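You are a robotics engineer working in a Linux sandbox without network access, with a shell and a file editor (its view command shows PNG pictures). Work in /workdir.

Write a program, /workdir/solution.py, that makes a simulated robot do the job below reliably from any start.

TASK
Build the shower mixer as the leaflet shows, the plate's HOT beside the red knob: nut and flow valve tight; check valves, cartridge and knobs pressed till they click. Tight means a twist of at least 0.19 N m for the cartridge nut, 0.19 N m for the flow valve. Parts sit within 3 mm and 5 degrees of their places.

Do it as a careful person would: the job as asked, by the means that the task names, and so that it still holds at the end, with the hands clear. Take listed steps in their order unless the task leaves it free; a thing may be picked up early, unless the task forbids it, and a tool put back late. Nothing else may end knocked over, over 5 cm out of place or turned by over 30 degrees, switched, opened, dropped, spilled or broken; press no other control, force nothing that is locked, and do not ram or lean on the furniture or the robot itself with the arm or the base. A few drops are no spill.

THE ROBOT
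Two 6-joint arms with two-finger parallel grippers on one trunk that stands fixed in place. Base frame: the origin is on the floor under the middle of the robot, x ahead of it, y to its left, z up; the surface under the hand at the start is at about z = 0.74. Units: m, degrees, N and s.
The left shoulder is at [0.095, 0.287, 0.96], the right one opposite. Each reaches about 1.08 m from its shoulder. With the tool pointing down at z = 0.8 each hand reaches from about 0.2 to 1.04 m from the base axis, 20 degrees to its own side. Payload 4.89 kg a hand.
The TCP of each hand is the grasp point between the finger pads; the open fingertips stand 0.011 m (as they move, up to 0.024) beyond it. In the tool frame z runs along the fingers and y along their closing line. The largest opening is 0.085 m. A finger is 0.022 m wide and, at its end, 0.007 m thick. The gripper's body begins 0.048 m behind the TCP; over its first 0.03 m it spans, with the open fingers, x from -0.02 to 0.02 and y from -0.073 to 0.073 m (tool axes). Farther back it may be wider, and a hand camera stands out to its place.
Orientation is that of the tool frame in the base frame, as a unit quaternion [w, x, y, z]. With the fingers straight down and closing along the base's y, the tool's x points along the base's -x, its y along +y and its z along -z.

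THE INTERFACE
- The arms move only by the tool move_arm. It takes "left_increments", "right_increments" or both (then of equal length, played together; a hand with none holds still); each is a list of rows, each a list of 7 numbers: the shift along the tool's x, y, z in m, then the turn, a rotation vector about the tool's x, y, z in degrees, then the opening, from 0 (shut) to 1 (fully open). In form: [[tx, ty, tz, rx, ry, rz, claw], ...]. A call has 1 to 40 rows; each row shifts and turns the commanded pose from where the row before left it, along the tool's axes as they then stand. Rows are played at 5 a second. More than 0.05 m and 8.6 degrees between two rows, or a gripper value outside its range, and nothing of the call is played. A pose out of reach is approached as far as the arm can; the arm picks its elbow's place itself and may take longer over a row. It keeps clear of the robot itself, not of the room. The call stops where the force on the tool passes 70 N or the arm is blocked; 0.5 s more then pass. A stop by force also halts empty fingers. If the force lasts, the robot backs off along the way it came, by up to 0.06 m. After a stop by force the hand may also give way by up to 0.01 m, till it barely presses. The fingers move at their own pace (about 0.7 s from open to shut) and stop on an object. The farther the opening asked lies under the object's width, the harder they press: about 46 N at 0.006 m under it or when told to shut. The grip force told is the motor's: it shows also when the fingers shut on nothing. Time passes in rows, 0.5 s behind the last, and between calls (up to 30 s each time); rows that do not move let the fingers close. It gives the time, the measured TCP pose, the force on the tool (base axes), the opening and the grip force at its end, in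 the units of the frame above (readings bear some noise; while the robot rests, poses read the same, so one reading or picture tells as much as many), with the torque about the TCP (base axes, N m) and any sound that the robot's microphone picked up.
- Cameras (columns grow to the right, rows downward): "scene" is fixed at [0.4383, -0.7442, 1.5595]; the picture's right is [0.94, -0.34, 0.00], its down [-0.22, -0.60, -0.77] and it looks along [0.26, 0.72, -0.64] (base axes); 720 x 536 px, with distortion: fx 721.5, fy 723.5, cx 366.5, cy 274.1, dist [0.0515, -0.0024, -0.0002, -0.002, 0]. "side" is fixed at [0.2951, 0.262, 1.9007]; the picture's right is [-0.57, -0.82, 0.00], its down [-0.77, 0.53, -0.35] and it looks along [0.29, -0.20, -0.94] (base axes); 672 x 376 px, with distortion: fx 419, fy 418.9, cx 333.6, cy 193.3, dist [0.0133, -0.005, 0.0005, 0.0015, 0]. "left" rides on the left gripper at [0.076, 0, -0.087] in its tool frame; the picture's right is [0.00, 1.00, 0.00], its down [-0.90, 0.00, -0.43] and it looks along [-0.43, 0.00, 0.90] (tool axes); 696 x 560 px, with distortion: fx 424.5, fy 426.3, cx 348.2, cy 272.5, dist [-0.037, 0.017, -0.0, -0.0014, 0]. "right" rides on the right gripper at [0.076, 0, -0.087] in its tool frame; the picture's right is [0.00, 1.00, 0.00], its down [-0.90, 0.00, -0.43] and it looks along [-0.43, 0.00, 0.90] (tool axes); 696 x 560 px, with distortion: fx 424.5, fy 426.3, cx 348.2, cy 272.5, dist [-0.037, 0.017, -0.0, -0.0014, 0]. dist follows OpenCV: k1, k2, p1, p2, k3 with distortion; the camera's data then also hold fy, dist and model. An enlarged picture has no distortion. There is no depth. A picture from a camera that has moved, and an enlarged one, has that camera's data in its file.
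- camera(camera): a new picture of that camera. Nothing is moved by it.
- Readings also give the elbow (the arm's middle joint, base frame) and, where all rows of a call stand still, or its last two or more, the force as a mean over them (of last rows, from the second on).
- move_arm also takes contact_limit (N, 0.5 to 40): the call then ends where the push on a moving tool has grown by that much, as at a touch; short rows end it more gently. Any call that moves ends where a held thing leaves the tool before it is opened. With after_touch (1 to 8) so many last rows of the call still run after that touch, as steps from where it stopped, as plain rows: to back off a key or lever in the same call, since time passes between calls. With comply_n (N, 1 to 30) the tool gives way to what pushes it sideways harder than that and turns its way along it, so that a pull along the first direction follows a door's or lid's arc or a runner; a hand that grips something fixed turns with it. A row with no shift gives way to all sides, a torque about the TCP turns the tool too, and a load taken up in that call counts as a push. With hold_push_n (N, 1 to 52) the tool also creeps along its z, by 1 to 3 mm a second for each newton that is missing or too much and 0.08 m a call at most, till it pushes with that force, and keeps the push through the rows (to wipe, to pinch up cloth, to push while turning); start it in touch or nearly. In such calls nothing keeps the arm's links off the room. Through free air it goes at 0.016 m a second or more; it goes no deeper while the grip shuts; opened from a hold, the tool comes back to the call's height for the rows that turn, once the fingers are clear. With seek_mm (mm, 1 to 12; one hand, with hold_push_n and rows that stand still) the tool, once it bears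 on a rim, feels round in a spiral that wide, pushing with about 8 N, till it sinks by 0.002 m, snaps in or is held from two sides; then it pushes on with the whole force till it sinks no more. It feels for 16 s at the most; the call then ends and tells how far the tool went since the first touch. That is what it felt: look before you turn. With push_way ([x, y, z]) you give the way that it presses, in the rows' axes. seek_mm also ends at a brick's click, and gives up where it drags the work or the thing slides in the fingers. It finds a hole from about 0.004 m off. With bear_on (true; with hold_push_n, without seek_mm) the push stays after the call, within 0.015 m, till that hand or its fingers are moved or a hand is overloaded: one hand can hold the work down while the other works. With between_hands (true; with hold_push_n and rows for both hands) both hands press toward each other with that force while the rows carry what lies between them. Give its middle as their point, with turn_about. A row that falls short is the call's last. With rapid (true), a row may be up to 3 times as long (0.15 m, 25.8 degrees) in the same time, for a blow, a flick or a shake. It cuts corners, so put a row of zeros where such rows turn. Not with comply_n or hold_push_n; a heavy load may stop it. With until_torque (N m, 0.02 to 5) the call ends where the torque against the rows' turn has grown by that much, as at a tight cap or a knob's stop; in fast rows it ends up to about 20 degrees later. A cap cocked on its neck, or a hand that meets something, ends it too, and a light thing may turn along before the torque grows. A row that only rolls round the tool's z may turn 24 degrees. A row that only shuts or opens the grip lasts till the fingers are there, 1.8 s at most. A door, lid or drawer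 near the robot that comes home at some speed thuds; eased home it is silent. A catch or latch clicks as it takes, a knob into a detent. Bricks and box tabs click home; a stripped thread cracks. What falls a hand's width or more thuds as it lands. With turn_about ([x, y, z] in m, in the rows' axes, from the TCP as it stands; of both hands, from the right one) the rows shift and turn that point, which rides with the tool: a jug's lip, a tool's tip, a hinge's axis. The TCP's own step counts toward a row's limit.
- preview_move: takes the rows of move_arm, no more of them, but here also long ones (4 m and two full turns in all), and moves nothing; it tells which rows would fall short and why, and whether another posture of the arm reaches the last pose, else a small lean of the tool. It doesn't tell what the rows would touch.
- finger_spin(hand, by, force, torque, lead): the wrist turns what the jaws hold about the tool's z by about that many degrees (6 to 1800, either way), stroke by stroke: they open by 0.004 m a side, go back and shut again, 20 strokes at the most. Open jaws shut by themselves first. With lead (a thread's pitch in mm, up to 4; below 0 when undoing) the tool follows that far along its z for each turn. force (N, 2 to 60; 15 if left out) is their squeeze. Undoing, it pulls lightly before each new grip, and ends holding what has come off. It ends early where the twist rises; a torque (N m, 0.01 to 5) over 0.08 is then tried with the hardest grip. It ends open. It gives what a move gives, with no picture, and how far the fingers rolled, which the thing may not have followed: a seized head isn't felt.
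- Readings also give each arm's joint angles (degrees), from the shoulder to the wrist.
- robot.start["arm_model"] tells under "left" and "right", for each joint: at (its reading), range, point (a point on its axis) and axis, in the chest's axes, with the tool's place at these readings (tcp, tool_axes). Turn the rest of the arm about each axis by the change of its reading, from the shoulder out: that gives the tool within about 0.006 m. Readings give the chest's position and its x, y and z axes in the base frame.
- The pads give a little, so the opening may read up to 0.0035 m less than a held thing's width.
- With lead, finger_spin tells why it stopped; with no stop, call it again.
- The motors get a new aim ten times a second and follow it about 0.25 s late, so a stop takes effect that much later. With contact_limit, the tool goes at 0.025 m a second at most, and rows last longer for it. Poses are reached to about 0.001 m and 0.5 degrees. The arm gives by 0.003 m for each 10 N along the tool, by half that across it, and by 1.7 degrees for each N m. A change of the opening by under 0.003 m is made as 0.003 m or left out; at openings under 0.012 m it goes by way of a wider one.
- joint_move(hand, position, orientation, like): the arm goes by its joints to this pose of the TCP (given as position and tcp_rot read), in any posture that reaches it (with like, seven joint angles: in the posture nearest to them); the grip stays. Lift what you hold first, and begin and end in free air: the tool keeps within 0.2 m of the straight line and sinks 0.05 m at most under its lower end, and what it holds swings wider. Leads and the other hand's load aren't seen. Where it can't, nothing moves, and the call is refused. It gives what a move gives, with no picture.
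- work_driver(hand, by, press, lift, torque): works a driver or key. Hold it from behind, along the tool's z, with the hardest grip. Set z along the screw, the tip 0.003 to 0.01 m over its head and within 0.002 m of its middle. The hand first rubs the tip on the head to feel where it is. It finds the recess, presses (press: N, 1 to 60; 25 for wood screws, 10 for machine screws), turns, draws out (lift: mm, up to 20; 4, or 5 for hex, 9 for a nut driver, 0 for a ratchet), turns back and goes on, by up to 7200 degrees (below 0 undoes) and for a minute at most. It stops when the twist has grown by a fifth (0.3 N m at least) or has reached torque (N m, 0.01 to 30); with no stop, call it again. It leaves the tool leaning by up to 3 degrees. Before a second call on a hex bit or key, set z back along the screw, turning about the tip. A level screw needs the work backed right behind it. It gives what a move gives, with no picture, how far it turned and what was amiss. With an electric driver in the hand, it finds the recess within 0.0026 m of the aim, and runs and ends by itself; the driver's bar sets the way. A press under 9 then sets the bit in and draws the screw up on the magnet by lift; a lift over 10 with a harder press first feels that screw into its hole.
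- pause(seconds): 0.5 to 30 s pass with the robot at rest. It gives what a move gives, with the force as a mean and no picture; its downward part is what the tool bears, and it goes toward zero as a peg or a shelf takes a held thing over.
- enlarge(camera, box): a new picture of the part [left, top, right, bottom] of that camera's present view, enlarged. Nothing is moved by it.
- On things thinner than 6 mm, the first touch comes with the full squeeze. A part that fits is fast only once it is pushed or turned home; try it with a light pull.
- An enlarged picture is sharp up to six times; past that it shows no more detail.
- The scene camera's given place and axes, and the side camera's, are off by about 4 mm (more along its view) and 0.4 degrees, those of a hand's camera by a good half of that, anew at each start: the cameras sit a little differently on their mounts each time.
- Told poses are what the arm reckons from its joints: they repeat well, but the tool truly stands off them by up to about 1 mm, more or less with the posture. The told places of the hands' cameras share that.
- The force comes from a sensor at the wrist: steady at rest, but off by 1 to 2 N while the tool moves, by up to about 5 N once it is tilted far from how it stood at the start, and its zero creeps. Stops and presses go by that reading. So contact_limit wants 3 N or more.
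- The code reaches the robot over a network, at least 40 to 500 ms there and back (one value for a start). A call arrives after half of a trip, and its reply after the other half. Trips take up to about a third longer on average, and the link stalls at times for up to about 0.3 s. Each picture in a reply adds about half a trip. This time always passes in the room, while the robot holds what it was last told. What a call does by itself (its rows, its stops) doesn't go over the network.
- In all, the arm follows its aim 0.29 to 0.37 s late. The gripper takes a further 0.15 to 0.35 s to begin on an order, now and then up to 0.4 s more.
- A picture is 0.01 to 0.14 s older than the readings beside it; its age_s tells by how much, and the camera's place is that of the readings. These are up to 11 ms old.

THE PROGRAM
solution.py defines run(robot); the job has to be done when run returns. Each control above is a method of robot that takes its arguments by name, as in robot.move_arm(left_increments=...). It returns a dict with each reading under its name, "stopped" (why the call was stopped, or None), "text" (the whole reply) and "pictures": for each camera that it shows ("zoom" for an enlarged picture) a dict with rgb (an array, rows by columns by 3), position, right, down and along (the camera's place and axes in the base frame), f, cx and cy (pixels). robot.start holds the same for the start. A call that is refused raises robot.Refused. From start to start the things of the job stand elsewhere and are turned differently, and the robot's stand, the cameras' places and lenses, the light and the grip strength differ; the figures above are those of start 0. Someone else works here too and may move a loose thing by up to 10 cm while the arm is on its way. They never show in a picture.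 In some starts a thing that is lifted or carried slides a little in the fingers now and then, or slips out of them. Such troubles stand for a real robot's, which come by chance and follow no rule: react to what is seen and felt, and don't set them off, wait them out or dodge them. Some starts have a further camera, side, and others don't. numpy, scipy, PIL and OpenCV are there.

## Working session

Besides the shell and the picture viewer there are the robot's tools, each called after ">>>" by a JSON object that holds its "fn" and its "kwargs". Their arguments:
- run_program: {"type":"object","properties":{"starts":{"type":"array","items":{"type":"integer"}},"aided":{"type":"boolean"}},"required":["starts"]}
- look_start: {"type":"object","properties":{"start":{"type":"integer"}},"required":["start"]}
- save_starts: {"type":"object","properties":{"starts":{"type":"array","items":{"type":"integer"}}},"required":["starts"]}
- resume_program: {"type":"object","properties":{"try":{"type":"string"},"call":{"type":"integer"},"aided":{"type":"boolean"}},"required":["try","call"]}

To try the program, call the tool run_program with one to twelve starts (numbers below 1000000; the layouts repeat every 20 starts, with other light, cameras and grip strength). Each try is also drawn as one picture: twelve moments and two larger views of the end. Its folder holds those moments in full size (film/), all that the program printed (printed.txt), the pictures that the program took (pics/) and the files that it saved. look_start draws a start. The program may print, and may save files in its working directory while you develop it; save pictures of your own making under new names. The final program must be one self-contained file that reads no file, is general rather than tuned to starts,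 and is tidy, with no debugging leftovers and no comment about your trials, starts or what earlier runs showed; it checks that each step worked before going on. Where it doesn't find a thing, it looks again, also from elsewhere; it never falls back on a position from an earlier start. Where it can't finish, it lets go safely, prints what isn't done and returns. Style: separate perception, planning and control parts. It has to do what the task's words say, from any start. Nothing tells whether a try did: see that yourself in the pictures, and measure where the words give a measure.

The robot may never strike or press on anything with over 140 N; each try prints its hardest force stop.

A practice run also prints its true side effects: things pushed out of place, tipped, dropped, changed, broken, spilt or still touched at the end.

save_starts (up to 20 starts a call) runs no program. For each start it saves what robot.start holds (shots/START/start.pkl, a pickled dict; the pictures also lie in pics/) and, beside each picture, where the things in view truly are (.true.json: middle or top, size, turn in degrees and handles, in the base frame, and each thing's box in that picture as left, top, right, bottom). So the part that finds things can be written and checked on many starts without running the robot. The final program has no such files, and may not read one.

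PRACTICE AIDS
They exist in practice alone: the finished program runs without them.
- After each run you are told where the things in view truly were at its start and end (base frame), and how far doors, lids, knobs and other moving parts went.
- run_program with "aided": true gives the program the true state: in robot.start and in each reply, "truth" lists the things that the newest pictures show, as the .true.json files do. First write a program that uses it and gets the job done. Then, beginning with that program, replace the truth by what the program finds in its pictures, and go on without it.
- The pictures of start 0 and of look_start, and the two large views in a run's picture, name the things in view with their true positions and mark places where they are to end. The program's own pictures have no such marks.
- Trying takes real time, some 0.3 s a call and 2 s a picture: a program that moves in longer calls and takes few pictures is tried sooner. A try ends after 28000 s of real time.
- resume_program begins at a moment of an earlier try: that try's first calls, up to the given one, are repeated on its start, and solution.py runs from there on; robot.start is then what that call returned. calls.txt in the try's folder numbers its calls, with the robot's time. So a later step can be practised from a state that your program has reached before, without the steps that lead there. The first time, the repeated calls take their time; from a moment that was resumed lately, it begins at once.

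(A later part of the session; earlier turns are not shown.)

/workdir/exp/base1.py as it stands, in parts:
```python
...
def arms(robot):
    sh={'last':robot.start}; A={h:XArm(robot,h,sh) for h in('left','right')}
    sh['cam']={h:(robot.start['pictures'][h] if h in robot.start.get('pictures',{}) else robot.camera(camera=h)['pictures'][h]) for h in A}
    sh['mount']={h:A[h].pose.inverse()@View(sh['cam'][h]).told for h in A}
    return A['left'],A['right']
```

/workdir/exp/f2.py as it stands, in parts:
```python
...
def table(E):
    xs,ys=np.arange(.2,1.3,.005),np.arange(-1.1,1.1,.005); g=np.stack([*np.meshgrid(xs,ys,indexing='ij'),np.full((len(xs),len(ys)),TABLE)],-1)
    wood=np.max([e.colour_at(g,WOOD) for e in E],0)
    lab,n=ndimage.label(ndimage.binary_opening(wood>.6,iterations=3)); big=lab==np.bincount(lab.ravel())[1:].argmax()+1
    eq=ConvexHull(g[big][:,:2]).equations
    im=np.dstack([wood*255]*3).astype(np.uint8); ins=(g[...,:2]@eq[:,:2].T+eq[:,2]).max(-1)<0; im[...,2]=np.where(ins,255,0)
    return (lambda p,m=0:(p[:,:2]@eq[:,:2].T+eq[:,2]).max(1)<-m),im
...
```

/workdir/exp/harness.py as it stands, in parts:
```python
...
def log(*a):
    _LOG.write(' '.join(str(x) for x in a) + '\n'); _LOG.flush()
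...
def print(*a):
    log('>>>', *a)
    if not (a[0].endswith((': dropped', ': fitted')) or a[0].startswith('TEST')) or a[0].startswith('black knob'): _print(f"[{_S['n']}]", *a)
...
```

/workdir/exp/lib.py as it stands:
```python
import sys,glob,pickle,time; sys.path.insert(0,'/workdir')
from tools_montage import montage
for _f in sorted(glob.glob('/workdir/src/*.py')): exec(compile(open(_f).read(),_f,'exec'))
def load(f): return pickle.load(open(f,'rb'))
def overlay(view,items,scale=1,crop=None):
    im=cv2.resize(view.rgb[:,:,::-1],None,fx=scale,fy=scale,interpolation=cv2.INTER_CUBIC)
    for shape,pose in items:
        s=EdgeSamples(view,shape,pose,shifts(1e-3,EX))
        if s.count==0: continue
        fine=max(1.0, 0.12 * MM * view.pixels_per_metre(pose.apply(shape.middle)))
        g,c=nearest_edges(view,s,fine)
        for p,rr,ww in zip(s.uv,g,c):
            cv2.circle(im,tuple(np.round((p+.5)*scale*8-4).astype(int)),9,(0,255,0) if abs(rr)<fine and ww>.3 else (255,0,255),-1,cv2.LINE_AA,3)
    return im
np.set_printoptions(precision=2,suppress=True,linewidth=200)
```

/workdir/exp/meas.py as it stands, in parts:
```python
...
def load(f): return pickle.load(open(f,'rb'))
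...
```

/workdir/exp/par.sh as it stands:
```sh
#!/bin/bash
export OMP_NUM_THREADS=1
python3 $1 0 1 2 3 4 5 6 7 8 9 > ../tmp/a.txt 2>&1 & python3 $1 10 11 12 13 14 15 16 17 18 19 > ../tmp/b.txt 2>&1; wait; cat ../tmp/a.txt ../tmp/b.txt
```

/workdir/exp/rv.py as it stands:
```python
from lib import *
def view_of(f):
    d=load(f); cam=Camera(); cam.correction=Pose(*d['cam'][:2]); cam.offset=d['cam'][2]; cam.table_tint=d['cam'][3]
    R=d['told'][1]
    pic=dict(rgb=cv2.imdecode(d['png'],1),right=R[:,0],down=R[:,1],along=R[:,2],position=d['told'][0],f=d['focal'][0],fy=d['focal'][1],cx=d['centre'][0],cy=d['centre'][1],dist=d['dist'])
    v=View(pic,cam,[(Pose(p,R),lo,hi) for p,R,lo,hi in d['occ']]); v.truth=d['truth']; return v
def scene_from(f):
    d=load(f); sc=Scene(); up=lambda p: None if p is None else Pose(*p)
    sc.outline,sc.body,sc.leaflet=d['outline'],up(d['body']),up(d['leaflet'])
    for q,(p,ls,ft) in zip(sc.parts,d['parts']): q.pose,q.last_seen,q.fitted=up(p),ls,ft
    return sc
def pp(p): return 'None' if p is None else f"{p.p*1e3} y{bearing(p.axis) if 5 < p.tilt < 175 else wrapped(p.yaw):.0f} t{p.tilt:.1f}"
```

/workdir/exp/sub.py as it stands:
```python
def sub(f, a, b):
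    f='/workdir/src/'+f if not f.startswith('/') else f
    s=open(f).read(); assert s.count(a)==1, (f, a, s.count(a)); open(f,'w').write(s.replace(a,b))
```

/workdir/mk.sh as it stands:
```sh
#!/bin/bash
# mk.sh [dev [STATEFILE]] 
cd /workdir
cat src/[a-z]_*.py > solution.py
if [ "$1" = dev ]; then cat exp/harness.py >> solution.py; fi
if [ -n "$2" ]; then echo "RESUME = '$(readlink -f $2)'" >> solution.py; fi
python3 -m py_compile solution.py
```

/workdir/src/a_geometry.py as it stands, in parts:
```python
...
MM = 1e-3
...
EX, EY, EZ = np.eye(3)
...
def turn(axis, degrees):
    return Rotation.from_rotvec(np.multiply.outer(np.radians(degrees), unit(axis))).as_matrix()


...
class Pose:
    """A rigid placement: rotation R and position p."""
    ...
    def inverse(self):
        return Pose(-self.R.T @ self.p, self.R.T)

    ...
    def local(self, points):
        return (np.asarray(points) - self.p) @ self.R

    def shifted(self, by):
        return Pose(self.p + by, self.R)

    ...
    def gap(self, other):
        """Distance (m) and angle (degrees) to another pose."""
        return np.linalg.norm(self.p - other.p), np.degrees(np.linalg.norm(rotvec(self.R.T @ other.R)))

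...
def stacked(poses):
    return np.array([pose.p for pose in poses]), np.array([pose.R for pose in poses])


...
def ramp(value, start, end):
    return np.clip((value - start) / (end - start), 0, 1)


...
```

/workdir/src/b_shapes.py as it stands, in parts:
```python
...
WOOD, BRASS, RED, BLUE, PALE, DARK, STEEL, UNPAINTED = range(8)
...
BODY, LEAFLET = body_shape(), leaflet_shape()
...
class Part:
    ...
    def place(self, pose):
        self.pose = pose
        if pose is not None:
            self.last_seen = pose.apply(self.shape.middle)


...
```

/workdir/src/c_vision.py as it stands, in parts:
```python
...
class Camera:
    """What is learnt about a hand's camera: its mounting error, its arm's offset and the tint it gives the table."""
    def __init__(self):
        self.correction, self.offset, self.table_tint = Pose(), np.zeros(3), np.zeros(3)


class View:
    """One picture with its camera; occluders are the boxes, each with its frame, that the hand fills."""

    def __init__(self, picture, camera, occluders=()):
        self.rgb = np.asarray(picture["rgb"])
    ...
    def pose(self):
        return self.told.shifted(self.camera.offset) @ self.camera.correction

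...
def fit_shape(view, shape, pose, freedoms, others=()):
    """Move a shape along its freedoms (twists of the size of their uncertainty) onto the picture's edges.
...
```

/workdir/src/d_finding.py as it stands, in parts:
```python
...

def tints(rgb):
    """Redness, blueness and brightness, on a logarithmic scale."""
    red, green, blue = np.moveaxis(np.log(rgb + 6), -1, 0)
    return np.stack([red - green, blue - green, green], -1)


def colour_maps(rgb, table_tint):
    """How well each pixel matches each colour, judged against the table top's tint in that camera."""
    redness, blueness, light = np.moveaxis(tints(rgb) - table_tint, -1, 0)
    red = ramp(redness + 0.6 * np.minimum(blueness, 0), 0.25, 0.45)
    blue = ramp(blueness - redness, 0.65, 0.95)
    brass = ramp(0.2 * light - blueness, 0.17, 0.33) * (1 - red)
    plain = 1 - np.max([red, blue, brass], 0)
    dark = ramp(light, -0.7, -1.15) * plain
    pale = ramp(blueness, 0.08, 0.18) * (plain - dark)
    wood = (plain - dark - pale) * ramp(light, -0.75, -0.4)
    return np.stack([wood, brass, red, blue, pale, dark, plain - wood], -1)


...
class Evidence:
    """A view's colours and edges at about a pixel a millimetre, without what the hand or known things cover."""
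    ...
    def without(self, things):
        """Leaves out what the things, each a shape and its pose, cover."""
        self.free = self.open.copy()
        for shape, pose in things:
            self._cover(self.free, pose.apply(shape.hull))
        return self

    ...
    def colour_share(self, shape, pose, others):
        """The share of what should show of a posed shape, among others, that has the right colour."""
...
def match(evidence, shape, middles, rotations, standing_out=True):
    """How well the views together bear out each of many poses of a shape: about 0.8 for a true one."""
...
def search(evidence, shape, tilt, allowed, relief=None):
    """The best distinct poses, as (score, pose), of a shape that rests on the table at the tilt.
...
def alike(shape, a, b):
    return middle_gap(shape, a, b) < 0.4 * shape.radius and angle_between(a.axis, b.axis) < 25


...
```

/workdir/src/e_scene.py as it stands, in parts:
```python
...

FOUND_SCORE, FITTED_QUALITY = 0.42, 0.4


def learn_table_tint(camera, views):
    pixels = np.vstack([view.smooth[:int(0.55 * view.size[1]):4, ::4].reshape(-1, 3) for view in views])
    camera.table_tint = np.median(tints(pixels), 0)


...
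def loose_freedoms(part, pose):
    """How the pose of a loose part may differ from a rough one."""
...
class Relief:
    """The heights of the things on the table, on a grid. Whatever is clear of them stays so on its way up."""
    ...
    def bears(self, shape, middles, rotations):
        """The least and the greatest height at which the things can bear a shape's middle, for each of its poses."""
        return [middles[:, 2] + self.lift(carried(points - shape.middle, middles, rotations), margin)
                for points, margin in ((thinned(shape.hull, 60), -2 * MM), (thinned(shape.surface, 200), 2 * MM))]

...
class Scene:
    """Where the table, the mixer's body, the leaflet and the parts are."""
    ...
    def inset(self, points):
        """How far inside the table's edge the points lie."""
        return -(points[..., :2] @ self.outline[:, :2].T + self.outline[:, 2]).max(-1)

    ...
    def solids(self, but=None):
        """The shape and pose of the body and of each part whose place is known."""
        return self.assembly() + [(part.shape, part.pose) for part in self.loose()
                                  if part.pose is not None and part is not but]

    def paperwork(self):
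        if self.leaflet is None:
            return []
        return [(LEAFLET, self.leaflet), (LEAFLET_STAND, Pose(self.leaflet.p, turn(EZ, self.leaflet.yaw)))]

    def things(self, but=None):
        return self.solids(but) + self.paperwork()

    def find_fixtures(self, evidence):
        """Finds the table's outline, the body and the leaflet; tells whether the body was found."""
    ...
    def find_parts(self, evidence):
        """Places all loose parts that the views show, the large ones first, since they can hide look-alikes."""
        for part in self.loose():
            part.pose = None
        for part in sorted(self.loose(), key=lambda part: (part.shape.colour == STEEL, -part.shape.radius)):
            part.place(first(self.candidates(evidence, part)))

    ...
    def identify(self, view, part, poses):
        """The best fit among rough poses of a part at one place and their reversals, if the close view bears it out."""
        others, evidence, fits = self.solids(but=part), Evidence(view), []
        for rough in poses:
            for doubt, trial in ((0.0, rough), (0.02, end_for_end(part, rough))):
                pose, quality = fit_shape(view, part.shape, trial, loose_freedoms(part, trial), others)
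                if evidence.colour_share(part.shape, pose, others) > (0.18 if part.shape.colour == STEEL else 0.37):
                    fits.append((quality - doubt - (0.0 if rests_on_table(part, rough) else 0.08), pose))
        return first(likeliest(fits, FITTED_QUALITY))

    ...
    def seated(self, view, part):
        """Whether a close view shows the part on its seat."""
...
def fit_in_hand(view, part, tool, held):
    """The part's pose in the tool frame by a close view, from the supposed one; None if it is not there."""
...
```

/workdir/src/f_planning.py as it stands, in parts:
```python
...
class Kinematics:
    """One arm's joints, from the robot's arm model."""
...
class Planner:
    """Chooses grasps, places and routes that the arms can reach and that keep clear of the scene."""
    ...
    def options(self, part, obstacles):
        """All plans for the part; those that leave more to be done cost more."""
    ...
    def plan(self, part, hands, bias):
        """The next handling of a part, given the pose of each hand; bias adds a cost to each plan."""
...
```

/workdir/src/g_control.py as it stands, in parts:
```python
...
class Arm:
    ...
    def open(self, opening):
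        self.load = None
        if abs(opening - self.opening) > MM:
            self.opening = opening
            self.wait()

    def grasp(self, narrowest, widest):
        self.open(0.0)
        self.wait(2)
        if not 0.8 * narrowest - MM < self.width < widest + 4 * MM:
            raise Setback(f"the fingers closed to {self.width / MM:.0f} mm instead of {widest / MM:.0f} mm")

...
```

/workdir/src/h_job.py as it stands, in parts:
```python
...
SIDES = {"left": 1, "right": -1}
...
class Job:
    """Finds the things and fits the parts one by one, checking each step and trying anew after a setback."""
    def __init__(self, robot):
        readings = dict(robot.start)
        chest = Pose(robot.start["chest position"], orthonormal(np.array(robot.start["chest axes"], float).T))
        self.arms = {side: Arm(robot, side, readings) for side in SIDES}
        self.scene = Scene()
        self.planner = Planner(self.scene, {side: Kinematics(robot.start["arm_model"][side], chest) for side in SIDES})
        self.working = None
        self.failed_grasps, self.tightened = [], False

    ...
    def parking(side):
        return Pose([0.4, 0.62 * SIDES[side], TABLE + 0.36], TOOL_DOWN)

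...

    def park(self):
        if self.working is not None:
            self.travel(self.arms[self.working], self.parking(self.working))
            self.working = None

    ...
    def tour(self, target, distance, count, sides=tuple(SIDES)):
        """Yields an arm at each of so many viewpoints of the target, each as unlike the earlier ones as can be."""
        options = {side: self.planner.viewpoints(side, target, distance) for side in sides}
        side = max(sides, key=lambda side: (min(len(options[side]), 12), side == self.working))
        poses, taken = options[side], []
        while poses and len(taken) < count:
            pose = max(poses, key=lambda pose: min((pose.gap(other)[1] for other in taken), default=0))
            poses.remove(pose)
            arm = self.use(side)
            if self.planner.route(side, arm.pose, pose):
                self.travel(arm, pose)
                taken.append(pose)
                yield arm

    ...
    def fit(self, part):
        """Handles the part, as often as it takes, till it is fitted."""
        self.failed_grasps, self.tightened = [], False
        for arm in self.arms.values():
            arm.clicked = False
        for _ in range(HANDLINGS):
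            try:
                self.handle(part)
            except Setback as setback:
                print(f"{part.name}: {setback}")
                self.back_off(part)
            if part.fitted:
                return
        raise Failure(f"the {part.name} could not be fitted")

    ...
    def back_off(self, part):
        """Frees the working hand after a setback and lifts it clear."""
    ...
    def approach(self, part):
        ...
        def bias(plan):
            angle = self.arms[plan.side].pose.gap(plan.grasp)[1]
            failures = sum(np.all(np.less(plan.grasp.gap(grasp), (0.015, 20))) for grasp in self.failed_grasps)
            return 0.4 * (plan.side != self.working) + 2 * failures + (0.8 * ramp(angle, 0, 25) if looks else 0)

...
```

View /workdir/tmp/x.png

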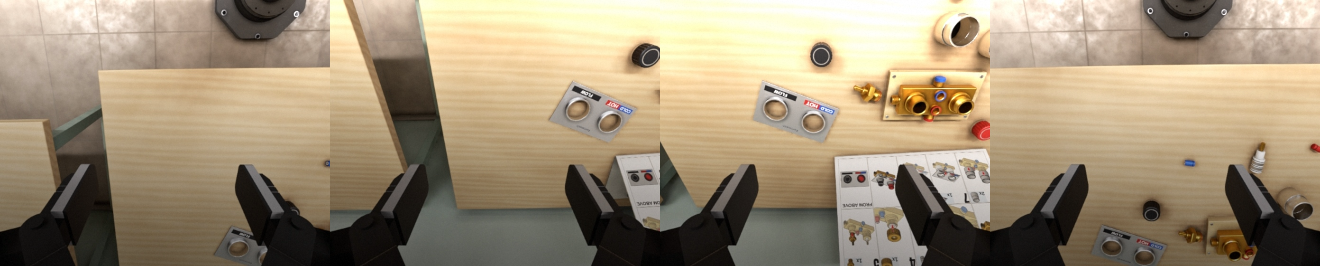

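```bash
cd /workdir/exp; python3 - <<'E'
from rv import *
import glob
T=np.array([c[2] for d in sorted(glob.glob('/workdir/runs/02[2-58]_*')) for c in load(sorted(glob.glob(d+'/state*'))[0])['cams'].values()])
np.set_printoptions(precision=2); print(np.percentile(T,[0,2,10,50,90,100],axis=0).T)
E
cat > p13.py <<'E'
# finder on logged surveys with an exposure gain on one or both cameras
from rv import *
import glob,os,json
gl,gr=map(float,os.environ['GAIN'].split(','))
runs=sorted(glob.glob('/workdir/runs/02[45]_*'))+['/workdir/runs/028_start36']
def truth_of(s):
    T={}
    for f in glob.glob(f'/workdir/shots/{s%20}/pics/*.true.json')+glob.glob(f'/workdir/shots/{s%20+100}/pics/*.true.json'):
        j=json.load(open(f)); j=j if isinstance(j,list) else next(v for v in j.values() if isinstance(v,list))
        for t in j: T[(t['name'],round(t['centre'][0],2))]=t
    return list(T.values())
def expose(v,target,base):
    if target:
        v.rgb=np.clip(v.rgb*(target/base),0,255).astype(np.uint8); v.smooth=cv2.GaussianBlur(v.rgb.astype(np.float32),(0,0),0.8)
    return v
def survey_of(d):
    ref=load(sorted(glob.glob(d+'/state*'))[0]); cams={'left':Camera(),'right':Camera()}; V=[]
    base={s:np.exp(ref['cams'][s][2][2])-6 for s in cams}
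    for k,f in enumerate(sorted(glob.glob(d+'/v*.pkl'))[:8]):
        s='left' if k<4 else 'right'; v=expose(view_of(f),gl if k<4 else gr,base[s]); v.camera=cams[s]; V.append(v)
    learn_table_tint(cams['left'],V[:4]); learn_table_tint(cams['right'],V[4:]); return V,cams,base
if __name__=='__main__':
  for k in map(int,sys.argv[1:]):
    d=runs[k]; ref=scene_from(sorted(glob.glob(d+'/state*'))[0]); V,cams,_=survey_of(d); E=[Evidence(v) for v in V]; sc=Scene(); out=''
    if not sc.find_fixtures(E): print(k,'NO BODY'); continue
    if sc.body.gap(ref.body)[0]>.008: out+=' body off'
    if sc.leaflet is None: out+=' no leaflet'
    elif sc.leaflet.gap(ref.leaflet)[0]>.015: out+=f' leaflet off {ref.leaflet.local(sc.leaflet.p)*1e3}'
    g=np.stack(np.meshgrid(np.arange(.2,1.2,.02),np.arange(-1,1,.02)),-1); a=(sc.inset(g)>0).sum()/(ref.inset(g)>0).sum()
    if abs(a-1)>.06: out+=' area %.2f'%a
    sc.find_parts(E); T=truth_of(int(d[-2:]))
    for q in sc.parts:
        if q.pose is None: out+=' MISSING '+q.name; continue
        tt=min(T,key=lambda t:np.linalg.norm(q.last_seen[:2]-t['centre'][:2])); e=np.linalg.norm(q.last_seen[:2]-tt['centre'][:2])
        if e>.01 or tt['name'].split()[-1]!=q.name.split()[-1]: out+=f" [{q.name}->{tt['name']} {e*1e3:.0f} tilt {q.pose.tilt:.0f}]"
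    print(k,out,end='\n' if out else ' ',flush=True)
E
cd .. ; ./mk.sh; cd exp; GAIN=0,300 ./par.sh p13.py
```

```text
[[ 0.    0.07  0.1   0.14  0.19  0.24]
 [-0.34 -0.32 -0.3  -0.26 -0.21 -0.11]
 [ 4.86  4.96  5.01  5.12  5.24  5.56]]
0  area 1.27
1  area 1.07
2  area 1.24 [cartridge's sleeve->cartridge nut 114 tilt 0]
3  leaflet off [216.18 473.32 110.15] area 1.18 [cartridge->flow valve 33 tilt 90]
4  5  leaflet off [241.   407.55 122.8 ] area 1.17 [blue check valve->leaflet 327 tilt 0]
6  7  area 1.32
8  9  leaflet off [246.12 450.97 125.41] area 1.25
10  area 1.15
11  area 1.11
12  13  area 1.14 MISSING cover plate
14  15  leaflet off [199.9  454.46 101.86] area 1.21 [blue check valve->temperature knob 403 tilt 90] [red check valve->temperature knob 432 tilt 0]
16  17  [red check valve->temperature knob 23 tilt 0]
18  leaflet off [251.3  453.91 128.05] area 1.28 [blue check valve->leaflet 328 tilt 90] [cartridge->leaflet 458 tilt 90]
19  area 1.29
```

```bash
cd /workdir/exp; python3 - <<'E'
from sub import sub
sub('d_finding.py','''def tints(rgb):
    """Redness, blueness and brightness, on a logarithmic scale."""
    red, green, blue = np.moveaxis(np.log(rgb + 6), -1, 0)
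''','''def tints(rgb, table_tint):
    """Redness, blueness and brightness, on a logarithmic scale.

    Unless a pixel is quite white, an overexposed channel counts as at least as bright as it would be on the table.
    """
    red, green, blue = np.moveaxis(np.log(rgb + 6), -1, 0)
    red_out, green_out, blue_out = np.moveaxis(ramp(rgb, 247, 253), -1, 0)
    green = green + green_out * (1 - blue_out) * np.maximum(blue - table_tint[1] - green, 0)
    red = red + red_out * (1 - blue_out) * np.maximum(green + table_tint[0] - red, 0)
''')
sub('d_finding.py','tints(rgb) - table_tint','tints(rgb, table_tint) - table_tint')
sub('e_scene.py','np.median(tints(pixels), 0)','np.median(tints(pixels, WOOD_TINT), 0)')
sub('e_scene.py','FOUND_SCORE, FITTED_QUALITY = 0.42, 0.4\n','FOUND_SCORE, FITTED_QUALITY = 0.42, 0.4\nWOOD_TINT = (0.14, -0.26)\n')
E
cd .. ; ./mk.sh; cd exp; GAIN=0,300 ./par.sh p13.py; echo; GAIN=0,0 python3 p13.py 20
GAIN=0,300 python3 - <<'E'
from p13 import *
pal=np.array([(150,120,80),(255,190,0),(255,0,0),(0,0,255),(255,255,255),(0,0,0),(0,200,120)],float)
rows=[]; V,cams,_=survey_of(runs[20]); z=view_of('/workdir/runs/028_start36/v0198.pkl'); z.camera=cams['left']; W=survey_of(runs[18])[0]
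for v in (V[1],V[2],z,W[6]):
    m=colour_maps(v.smooth,v.camera.table_tint); print(v.camera.table_tint.round(2).tolist())
    m[...,6]=np.maximum(m[...,6]-m[...,4]-m[...,5],0)
    rows.append(np.vstack([cv2.resize(v.rgb,(380,306)),cv2.resize((m@pal).clip(0,255).astype(np.uint8),(380,306))]))
cv2.imwrite('/workdir/tmp/x.png',np.hstack(rows)[:,:,::-1])
E
```

```text
0  1  2  [cartridge's sleeve->cartridge nut 115 tilt 0] [flow valve's sleeve->thermostat cartridge 340 tilt 90]
3  area 0.94
4  area 0.93
5  6  area 0.79
7  area 1.32
8  [cartridge->flow valve 47 tilt 90]
9  area 1.06
10  area 0.93
11  12  13  14  15  area 0.94
16  17  [red check valve->temperature knob 24 tilt 0]
18  area 0.94
19  area 0.92

20  area 1.16
[0.14000000059604645, -0.25999999046325684, 5.619999885559082]
[0.14000000059604645, -0.25999999046325684, 5.619999885559082]
[0.14000000059604645, -0.25999999046325684, 5.619999885559082]
[0.14000000059604645, -0.25999999046325684, 5.610000133514404]
```

View /workdir/tmp/x.png

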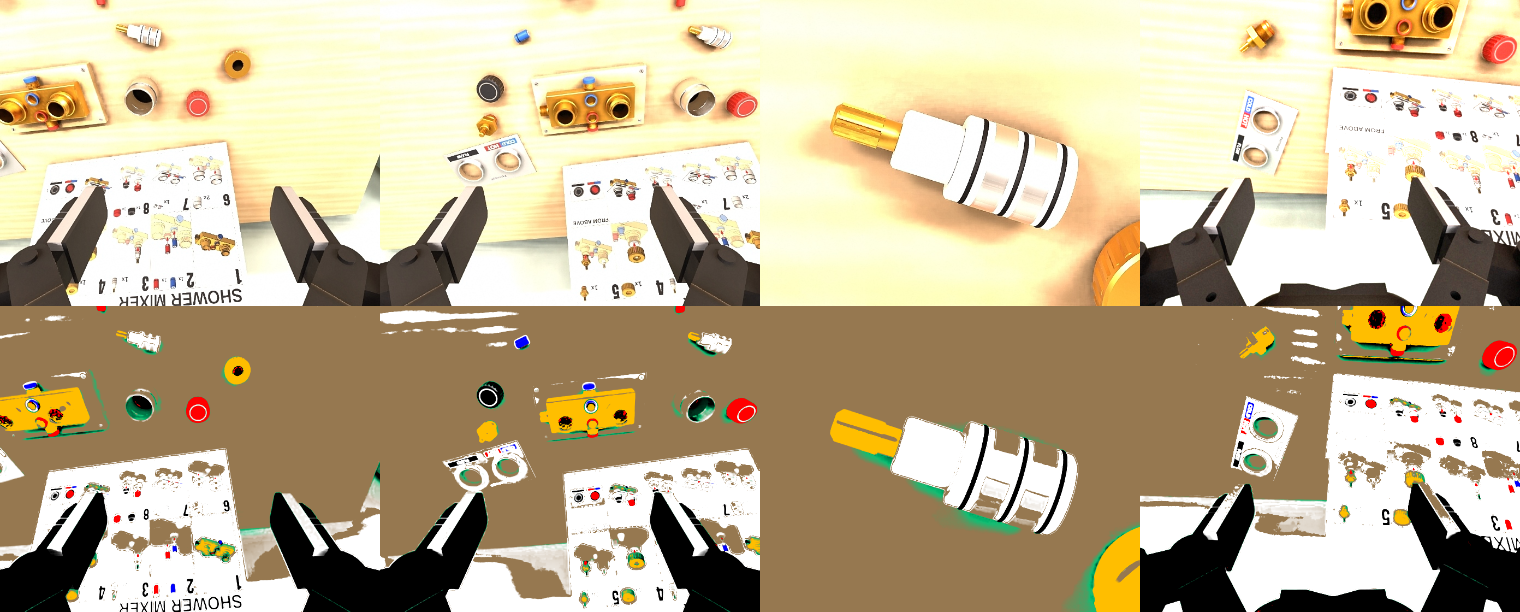

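```bash
cd /workdir/exp; python3 - <<'E'
from sub import sub
sub('d_finding.py','green = green + green_out * (1 - blue_out)','green = green + red_out * green_out * (1 - blue_out)')
E
cd ..; ./mk.sh; cd exp; cat > p14.py <<'E'
import os; os.environ.setdefault('GAIN','0,0')
from p13 import *
import re
res=[]
for k in map(int,sys.argv[1:]):
    d=runs[k]; ref=load(sorted(glob.glob(d+'/state*'))[0]); base={s:np.exp(ref['cams'][s][2][2])-6 for s in SIDES}; tint={}
    fs=sorted(glob.glob(d+'/v*.pkl'))[:8]
    for g in (0,80,250,285,320):
        for s,ff in (('left',fs[:4]),('right',fs[4:])):
            c=Camera(); learn_table_tint(c,[expose(view_of(f),g,base[s]) for f in ff]); tint[g,s]=c.table_tint
    for l in open(d+'/log.txt'):
        m=re.match(r'=== (.*) call (\d+)',l)
        if m:
            sc=scene_from(f'{d}/state{int(m[2]):04d}.pkl'); q=next(q for q in sc.parts if q.name==m[1]); done=set()
        m=re.match(r' +fit f(\d+)_\d+_(identify|fit_in_hand|seated) q([\d.]+) \[(.*?)\] y(-?\d+) t([\d.]+)',l)
        if m and float(m[3])>.45 and 'NONE' not in l and m[2] not in done and (m[2]=='identify' or float(m[6])<5):
            done.add(m[2]); t=float(m[6]); t=min(q.rests,key=lambda r:abs(r-t)); p=np.array(m[4].split(),float)*MM
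            pose=Pose(p,turn(EZ,float(m[5]))@turn(EY,t)); f=f'{d}/v{m[1]}.pkl'; s=load(f)['side']
            for g in (0,80,250,285,320):
                v=expose(view_of(f),g,base[s]); v.camera.table_tint=tint[g,s]; share=0
                if m[2]=='identify':
                    r=sc.identify(v,q,[pose.shifted([.0015,-.001,0])]); ok=r is not None and alike(q.shape,r,pose); share=Evidence(v).colour_share(q.shape,pose,[])
                elif m[2]=='seated': ok=sc.seated(v,q)
                else: T=v.occluders[0][0]; r=fit_in_hand(v,q,T,T.inverse()@pose); ok=r is not None and np.linalg.norm((T@r).p-p)<.0015
                res.append((q.name,m[2],g,ok,share,k))
pickle.dump(res,open(f'/workdir/tmp/r{sys.argv[1]}.pkl','wb'))
E
cat > p14s.py <<'E'
import pickle,numpy as np
R=sum((pickle.load(open(f'/workdir/tmp/r{k}.pkl','rb')) for k in (0,10)),[])
for n in dict.fromkeys(r[0] for r in R):
    print('%-20s'%n,' | '.join(kind[:6]+' '+' '.join(str(sum(not r[3] for r in R if r[:3]==(n,kind,g))) for g in (0,80,250,285,320)) for kind in ('identify','fit_in_hand','seated')),'| minshare',' '.join('%.2f'%min(r[4] for r in R if r[:3]==(n,'identify',g)) for g in (0,80,250,285,320)))
E
./par.sh p14.py; python3 p14s.py
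```

```text
blue check valve     identi 0 0 0 0 1 | fit_in 0 0 0 0 0 | seated 0 0 0 0 0 | minshare 0.68 0.66 0.67 0.63 0.34
red check valve      identi 0 0 0 0 0 | fit_in 0 0 0 1 1 | seated 0 0 0 0 0 | minshare 0.84 0.83 0.76 0.64 0.57
cartridge            identi 0 0 0 1 9 | fit_in 0 3 0 3 3 | seated 0 0 0 0 0 | minshare 0.62 0.62 0.58 0.18 0.14
cartridge nut        identi 0 1 0 0 0 | fit_in 0 0 0 0 0 | seated 0 0 0 0 0 | minshare 0.74 0.73 0.74 0.73 0.71
flow valve           identi 0 1 0 0 0 | fit_in 0 0 0 0 0 | seated 0 0 0 0 0 | minshare 0.77 0.76 0.70 0.66 0.74
cartridge's sleeve   identi 0 0 0 0 2 | fit_in 0 0 1 3 2 | seated 0 0 0 0 0 | minshare 0.68 0.66 0.63 0.47 0.08
flow valve's sleeve  identi 0 0 0 0 4 | fit_in 0 0 0 1 1 | seated 0 0 0 0 0 | minshare 0.51 0.44 0.44 0.33 0.01
cover plate          identi 0 0 0 2 7 | fit_in 0 0 0 1 5 | seated 0 0 0 0 0 | minshare 0.55 0.52 0.64 0.15 0.15
red knob             identi 0 0 0 0 0 | fit_in 0 0 0 0 0 | seated 0 0 0 0 0 | minshare 0.88 0.87 0.86 0.84 0.82
black knob           identi 0 0 0 0 0 | fit_in 0 0 0 0 0 | seated 0 0 0 0 0 | minshare 0.70 0.68 0.65 0.62 0.37
```

```bash
cd /workdir/exp; python3 - <<'E'
from sub import sub
sub('c_vision.py','''Pose(), np.zeros(3), np.zeros(3)
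''','''Pose(), np.zeros(3), np.zeros(3)

    @property
    def glare(self):
        """From 0, if the table is well exposed, to 1, if it is burnt out."""
        return ramp(np.exp(self.table_tint[2]), 230, 275)
''')
sub('e_scene.py','''        for rough in poses:
            for doubt''','''        least_share = (0.18 if part.shape.colour == STEEL else 0.37) * (1 - 0.7 * view.camera.glare)
        for rough in poses:
            for doubt''')
sub('e_scene.py','others) > (0.18 if part.shape.colour == STEEL else 0.37):','others) > least_share:')
sub('h_job.py','''        side = max(sides, key=lambda side: (min(len(options[side]), 12), side == self.working))
''','''        side = min(sides, key=lambda side: self.reluctance(side) - min(len(options[side]), 12) / 2
                   if options[side] else np.inf)
''')
sub('h_job.py','''    def park(self):
''','''    def reluctance(self, side):
        """The cost of choosing an arm: for changing over to it, for its camera's glare and for its setbacks."""
        return 0.4 * (side != self.working) + 1.5 * self.arms[side].camera.glare + 0.3 * self.setbacks[side]

    def park(self):
''')
sub('h_job.py','return 0.4 * (plan.side != self.working) + 2 * failures','return self.reluctance(plan.side) + 2 * failures')
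f='/workdir/src/h_job.py'; s=open(f).read()
s=s.replace('self.failed_grasps, self.tightened = [], False','self.failed_grasps, self.setbacks, self.tightened = [], collections.Counter(), False'); open(f,'w').write(s)
sub('h_job.py','''                self.back_off(part)
''','''                self.setbacks[self.working] += 1
                self.back_off(part)
''')
E
cd ..; ./mk.sh; cd exp; cat > p15.py <<'E'
from rv import *
d='/workdir/runs/028_start38'; sc=scene_from(d+'/exam0595.pkl'); q=sc.parts[7]
import glob
for n0 in (595,626):
    fs=[f for f in sorted(glob.glob(d+'/v*.pkl')) if int(f[-8:-4])>n0][:3]
    E=[Evidence(view_of(f)).without(sc.paperwork()) for f in fs]
    true=Pose([.63,-.046,.834],turn(EZ,-2)@turn(EY,-52)@turn(EZ,3))@Pose([0,0,-.007])
    for e in E[:2]:
        true,ql=fit_shape(e.view,q.shape,true,loose_freedoms(q,true),sc.solids(but=q)); print(pp(true),ql)
    m,R=stacked([true@Pose(q.shape.middle)]); rel=Relief(sc.things(but=q))
    print('true score',match(E,q.shape,m,R),m,rel.bears(q.shape,m,R))
    for tilt in (36,48,60):
        print(tilt,[('%.2f'%s,'%.0f/%.0f'%(p.gap(true)[0]*1e3,p.gap(true)[1])) for s,p in search(E,q.shape,tilt,lambda m,r:np.linalg.norm((m-sc.body.p)[:,:2],axis=1)<.15,rel)[:5]])
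st=load(d+'/exam0595.pkl')['start']; chest=Pose(st['chest position'],np.array(st['chest axes']).T); pl=Planner(sc,{h:Kinematics(st['arm_model'][h],chest) for h in SIDES})
q.place(true); p=pl.plan(q,{h:Job.parking(h) for h in SIDES},lambda p:0); print(p and (p.cost,p.grip,p.grasp.tilt))
E
python3 p15.py
```

```text
[635.69 -45.26 830.11] y-176 t52.4 0.7399212508897898
[635.28 -45.03 829.64] y-176 t52.4 0.78912677626303
true score [0.73] [[ 0.63 -0.05  0.83]] [array([0.82]), array([0.86])]
36 [('0.43', '42/118'), ('0.43', '56/85'), ('0.40', '84/144'), ('0.40', '130/141'), ('0.39', '139/129')]
48 [('0.51', '107/163'), ('0.44', '149/168'), ('0.40', '68/85'), ('0.38', '72/145'), ('0.38', '137/170')]
60 [('0.65', '126/180'), ('0.41', '163/113'), ('0.40', '92/129'), ('0.39', '145/147'), ('0.38', '52/137')]
[635.4  -44.83 830.14] y-176 t52.3 0.755208161448371
[635.9  -45.45 829.46] y-176 t52.0 0.8252477710065423
true score [0.66] [[ 0.63 -0.05  0.83]] [array([0.82]), array([0.86])]
36 [('0.39', '101/143'), ('0.39', '32/134'), ('0.34', '13/171'), ('0.31', '113/147'), ('0.30', '44/59')]
48 [('0.39', '49/139'), ('0.35', '134/148'), ('0.33', '84/118'), ('0.29', '84/115'), ('0.28', '61/156')]
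60 [('0.33', '119/147'), ('0.32', '31/164'), ('0.32', '34/178'), ('0.30', '91/146'), ('0.30', '49/166')]
(np.float64(7.599999999999998), Grip(width=58.8, low=4, high=13, tips=3.6, y=48.0, spins=(-30, -15, 0, 15, 30, 150, 165, 180, 195, 210)), np.float64(127.99377726315727))
```

```bash
cd /workdir && ls && cat mk.sh && wc -l src/*.py solution.py && awk 'length>120' src/*.py | head
```

```text
__pycache__
exp
lg.sh
mk.sh
old
pics
runs
shots
show.sh
solution.py
src
start0
tmp
tools_montage.py
#!/bin/bash
# mk.sh [dev [STATEFILE]] 
cd /workdir
cat src/[a-z]_*.py > solution.py
if [ "$1" = dev ]; then cat exp/harness.py >> solution.py; fi
if [ -n "$2" ]; then echo "RESUME = '$(readlink -f $2)'" >> solution.py; fi
python3 -m py_compile solution.py
   133 src/a_geometry.py
   349 src/b_shapes.py
   205 src/c_vision.py
   234 src/d_finding.py
   260 src/e_scene.py
   370 src/f_planning.py
   156 src/g_control.py
   389 src/h_job.py
  2096 solution.py
  4192 total
```

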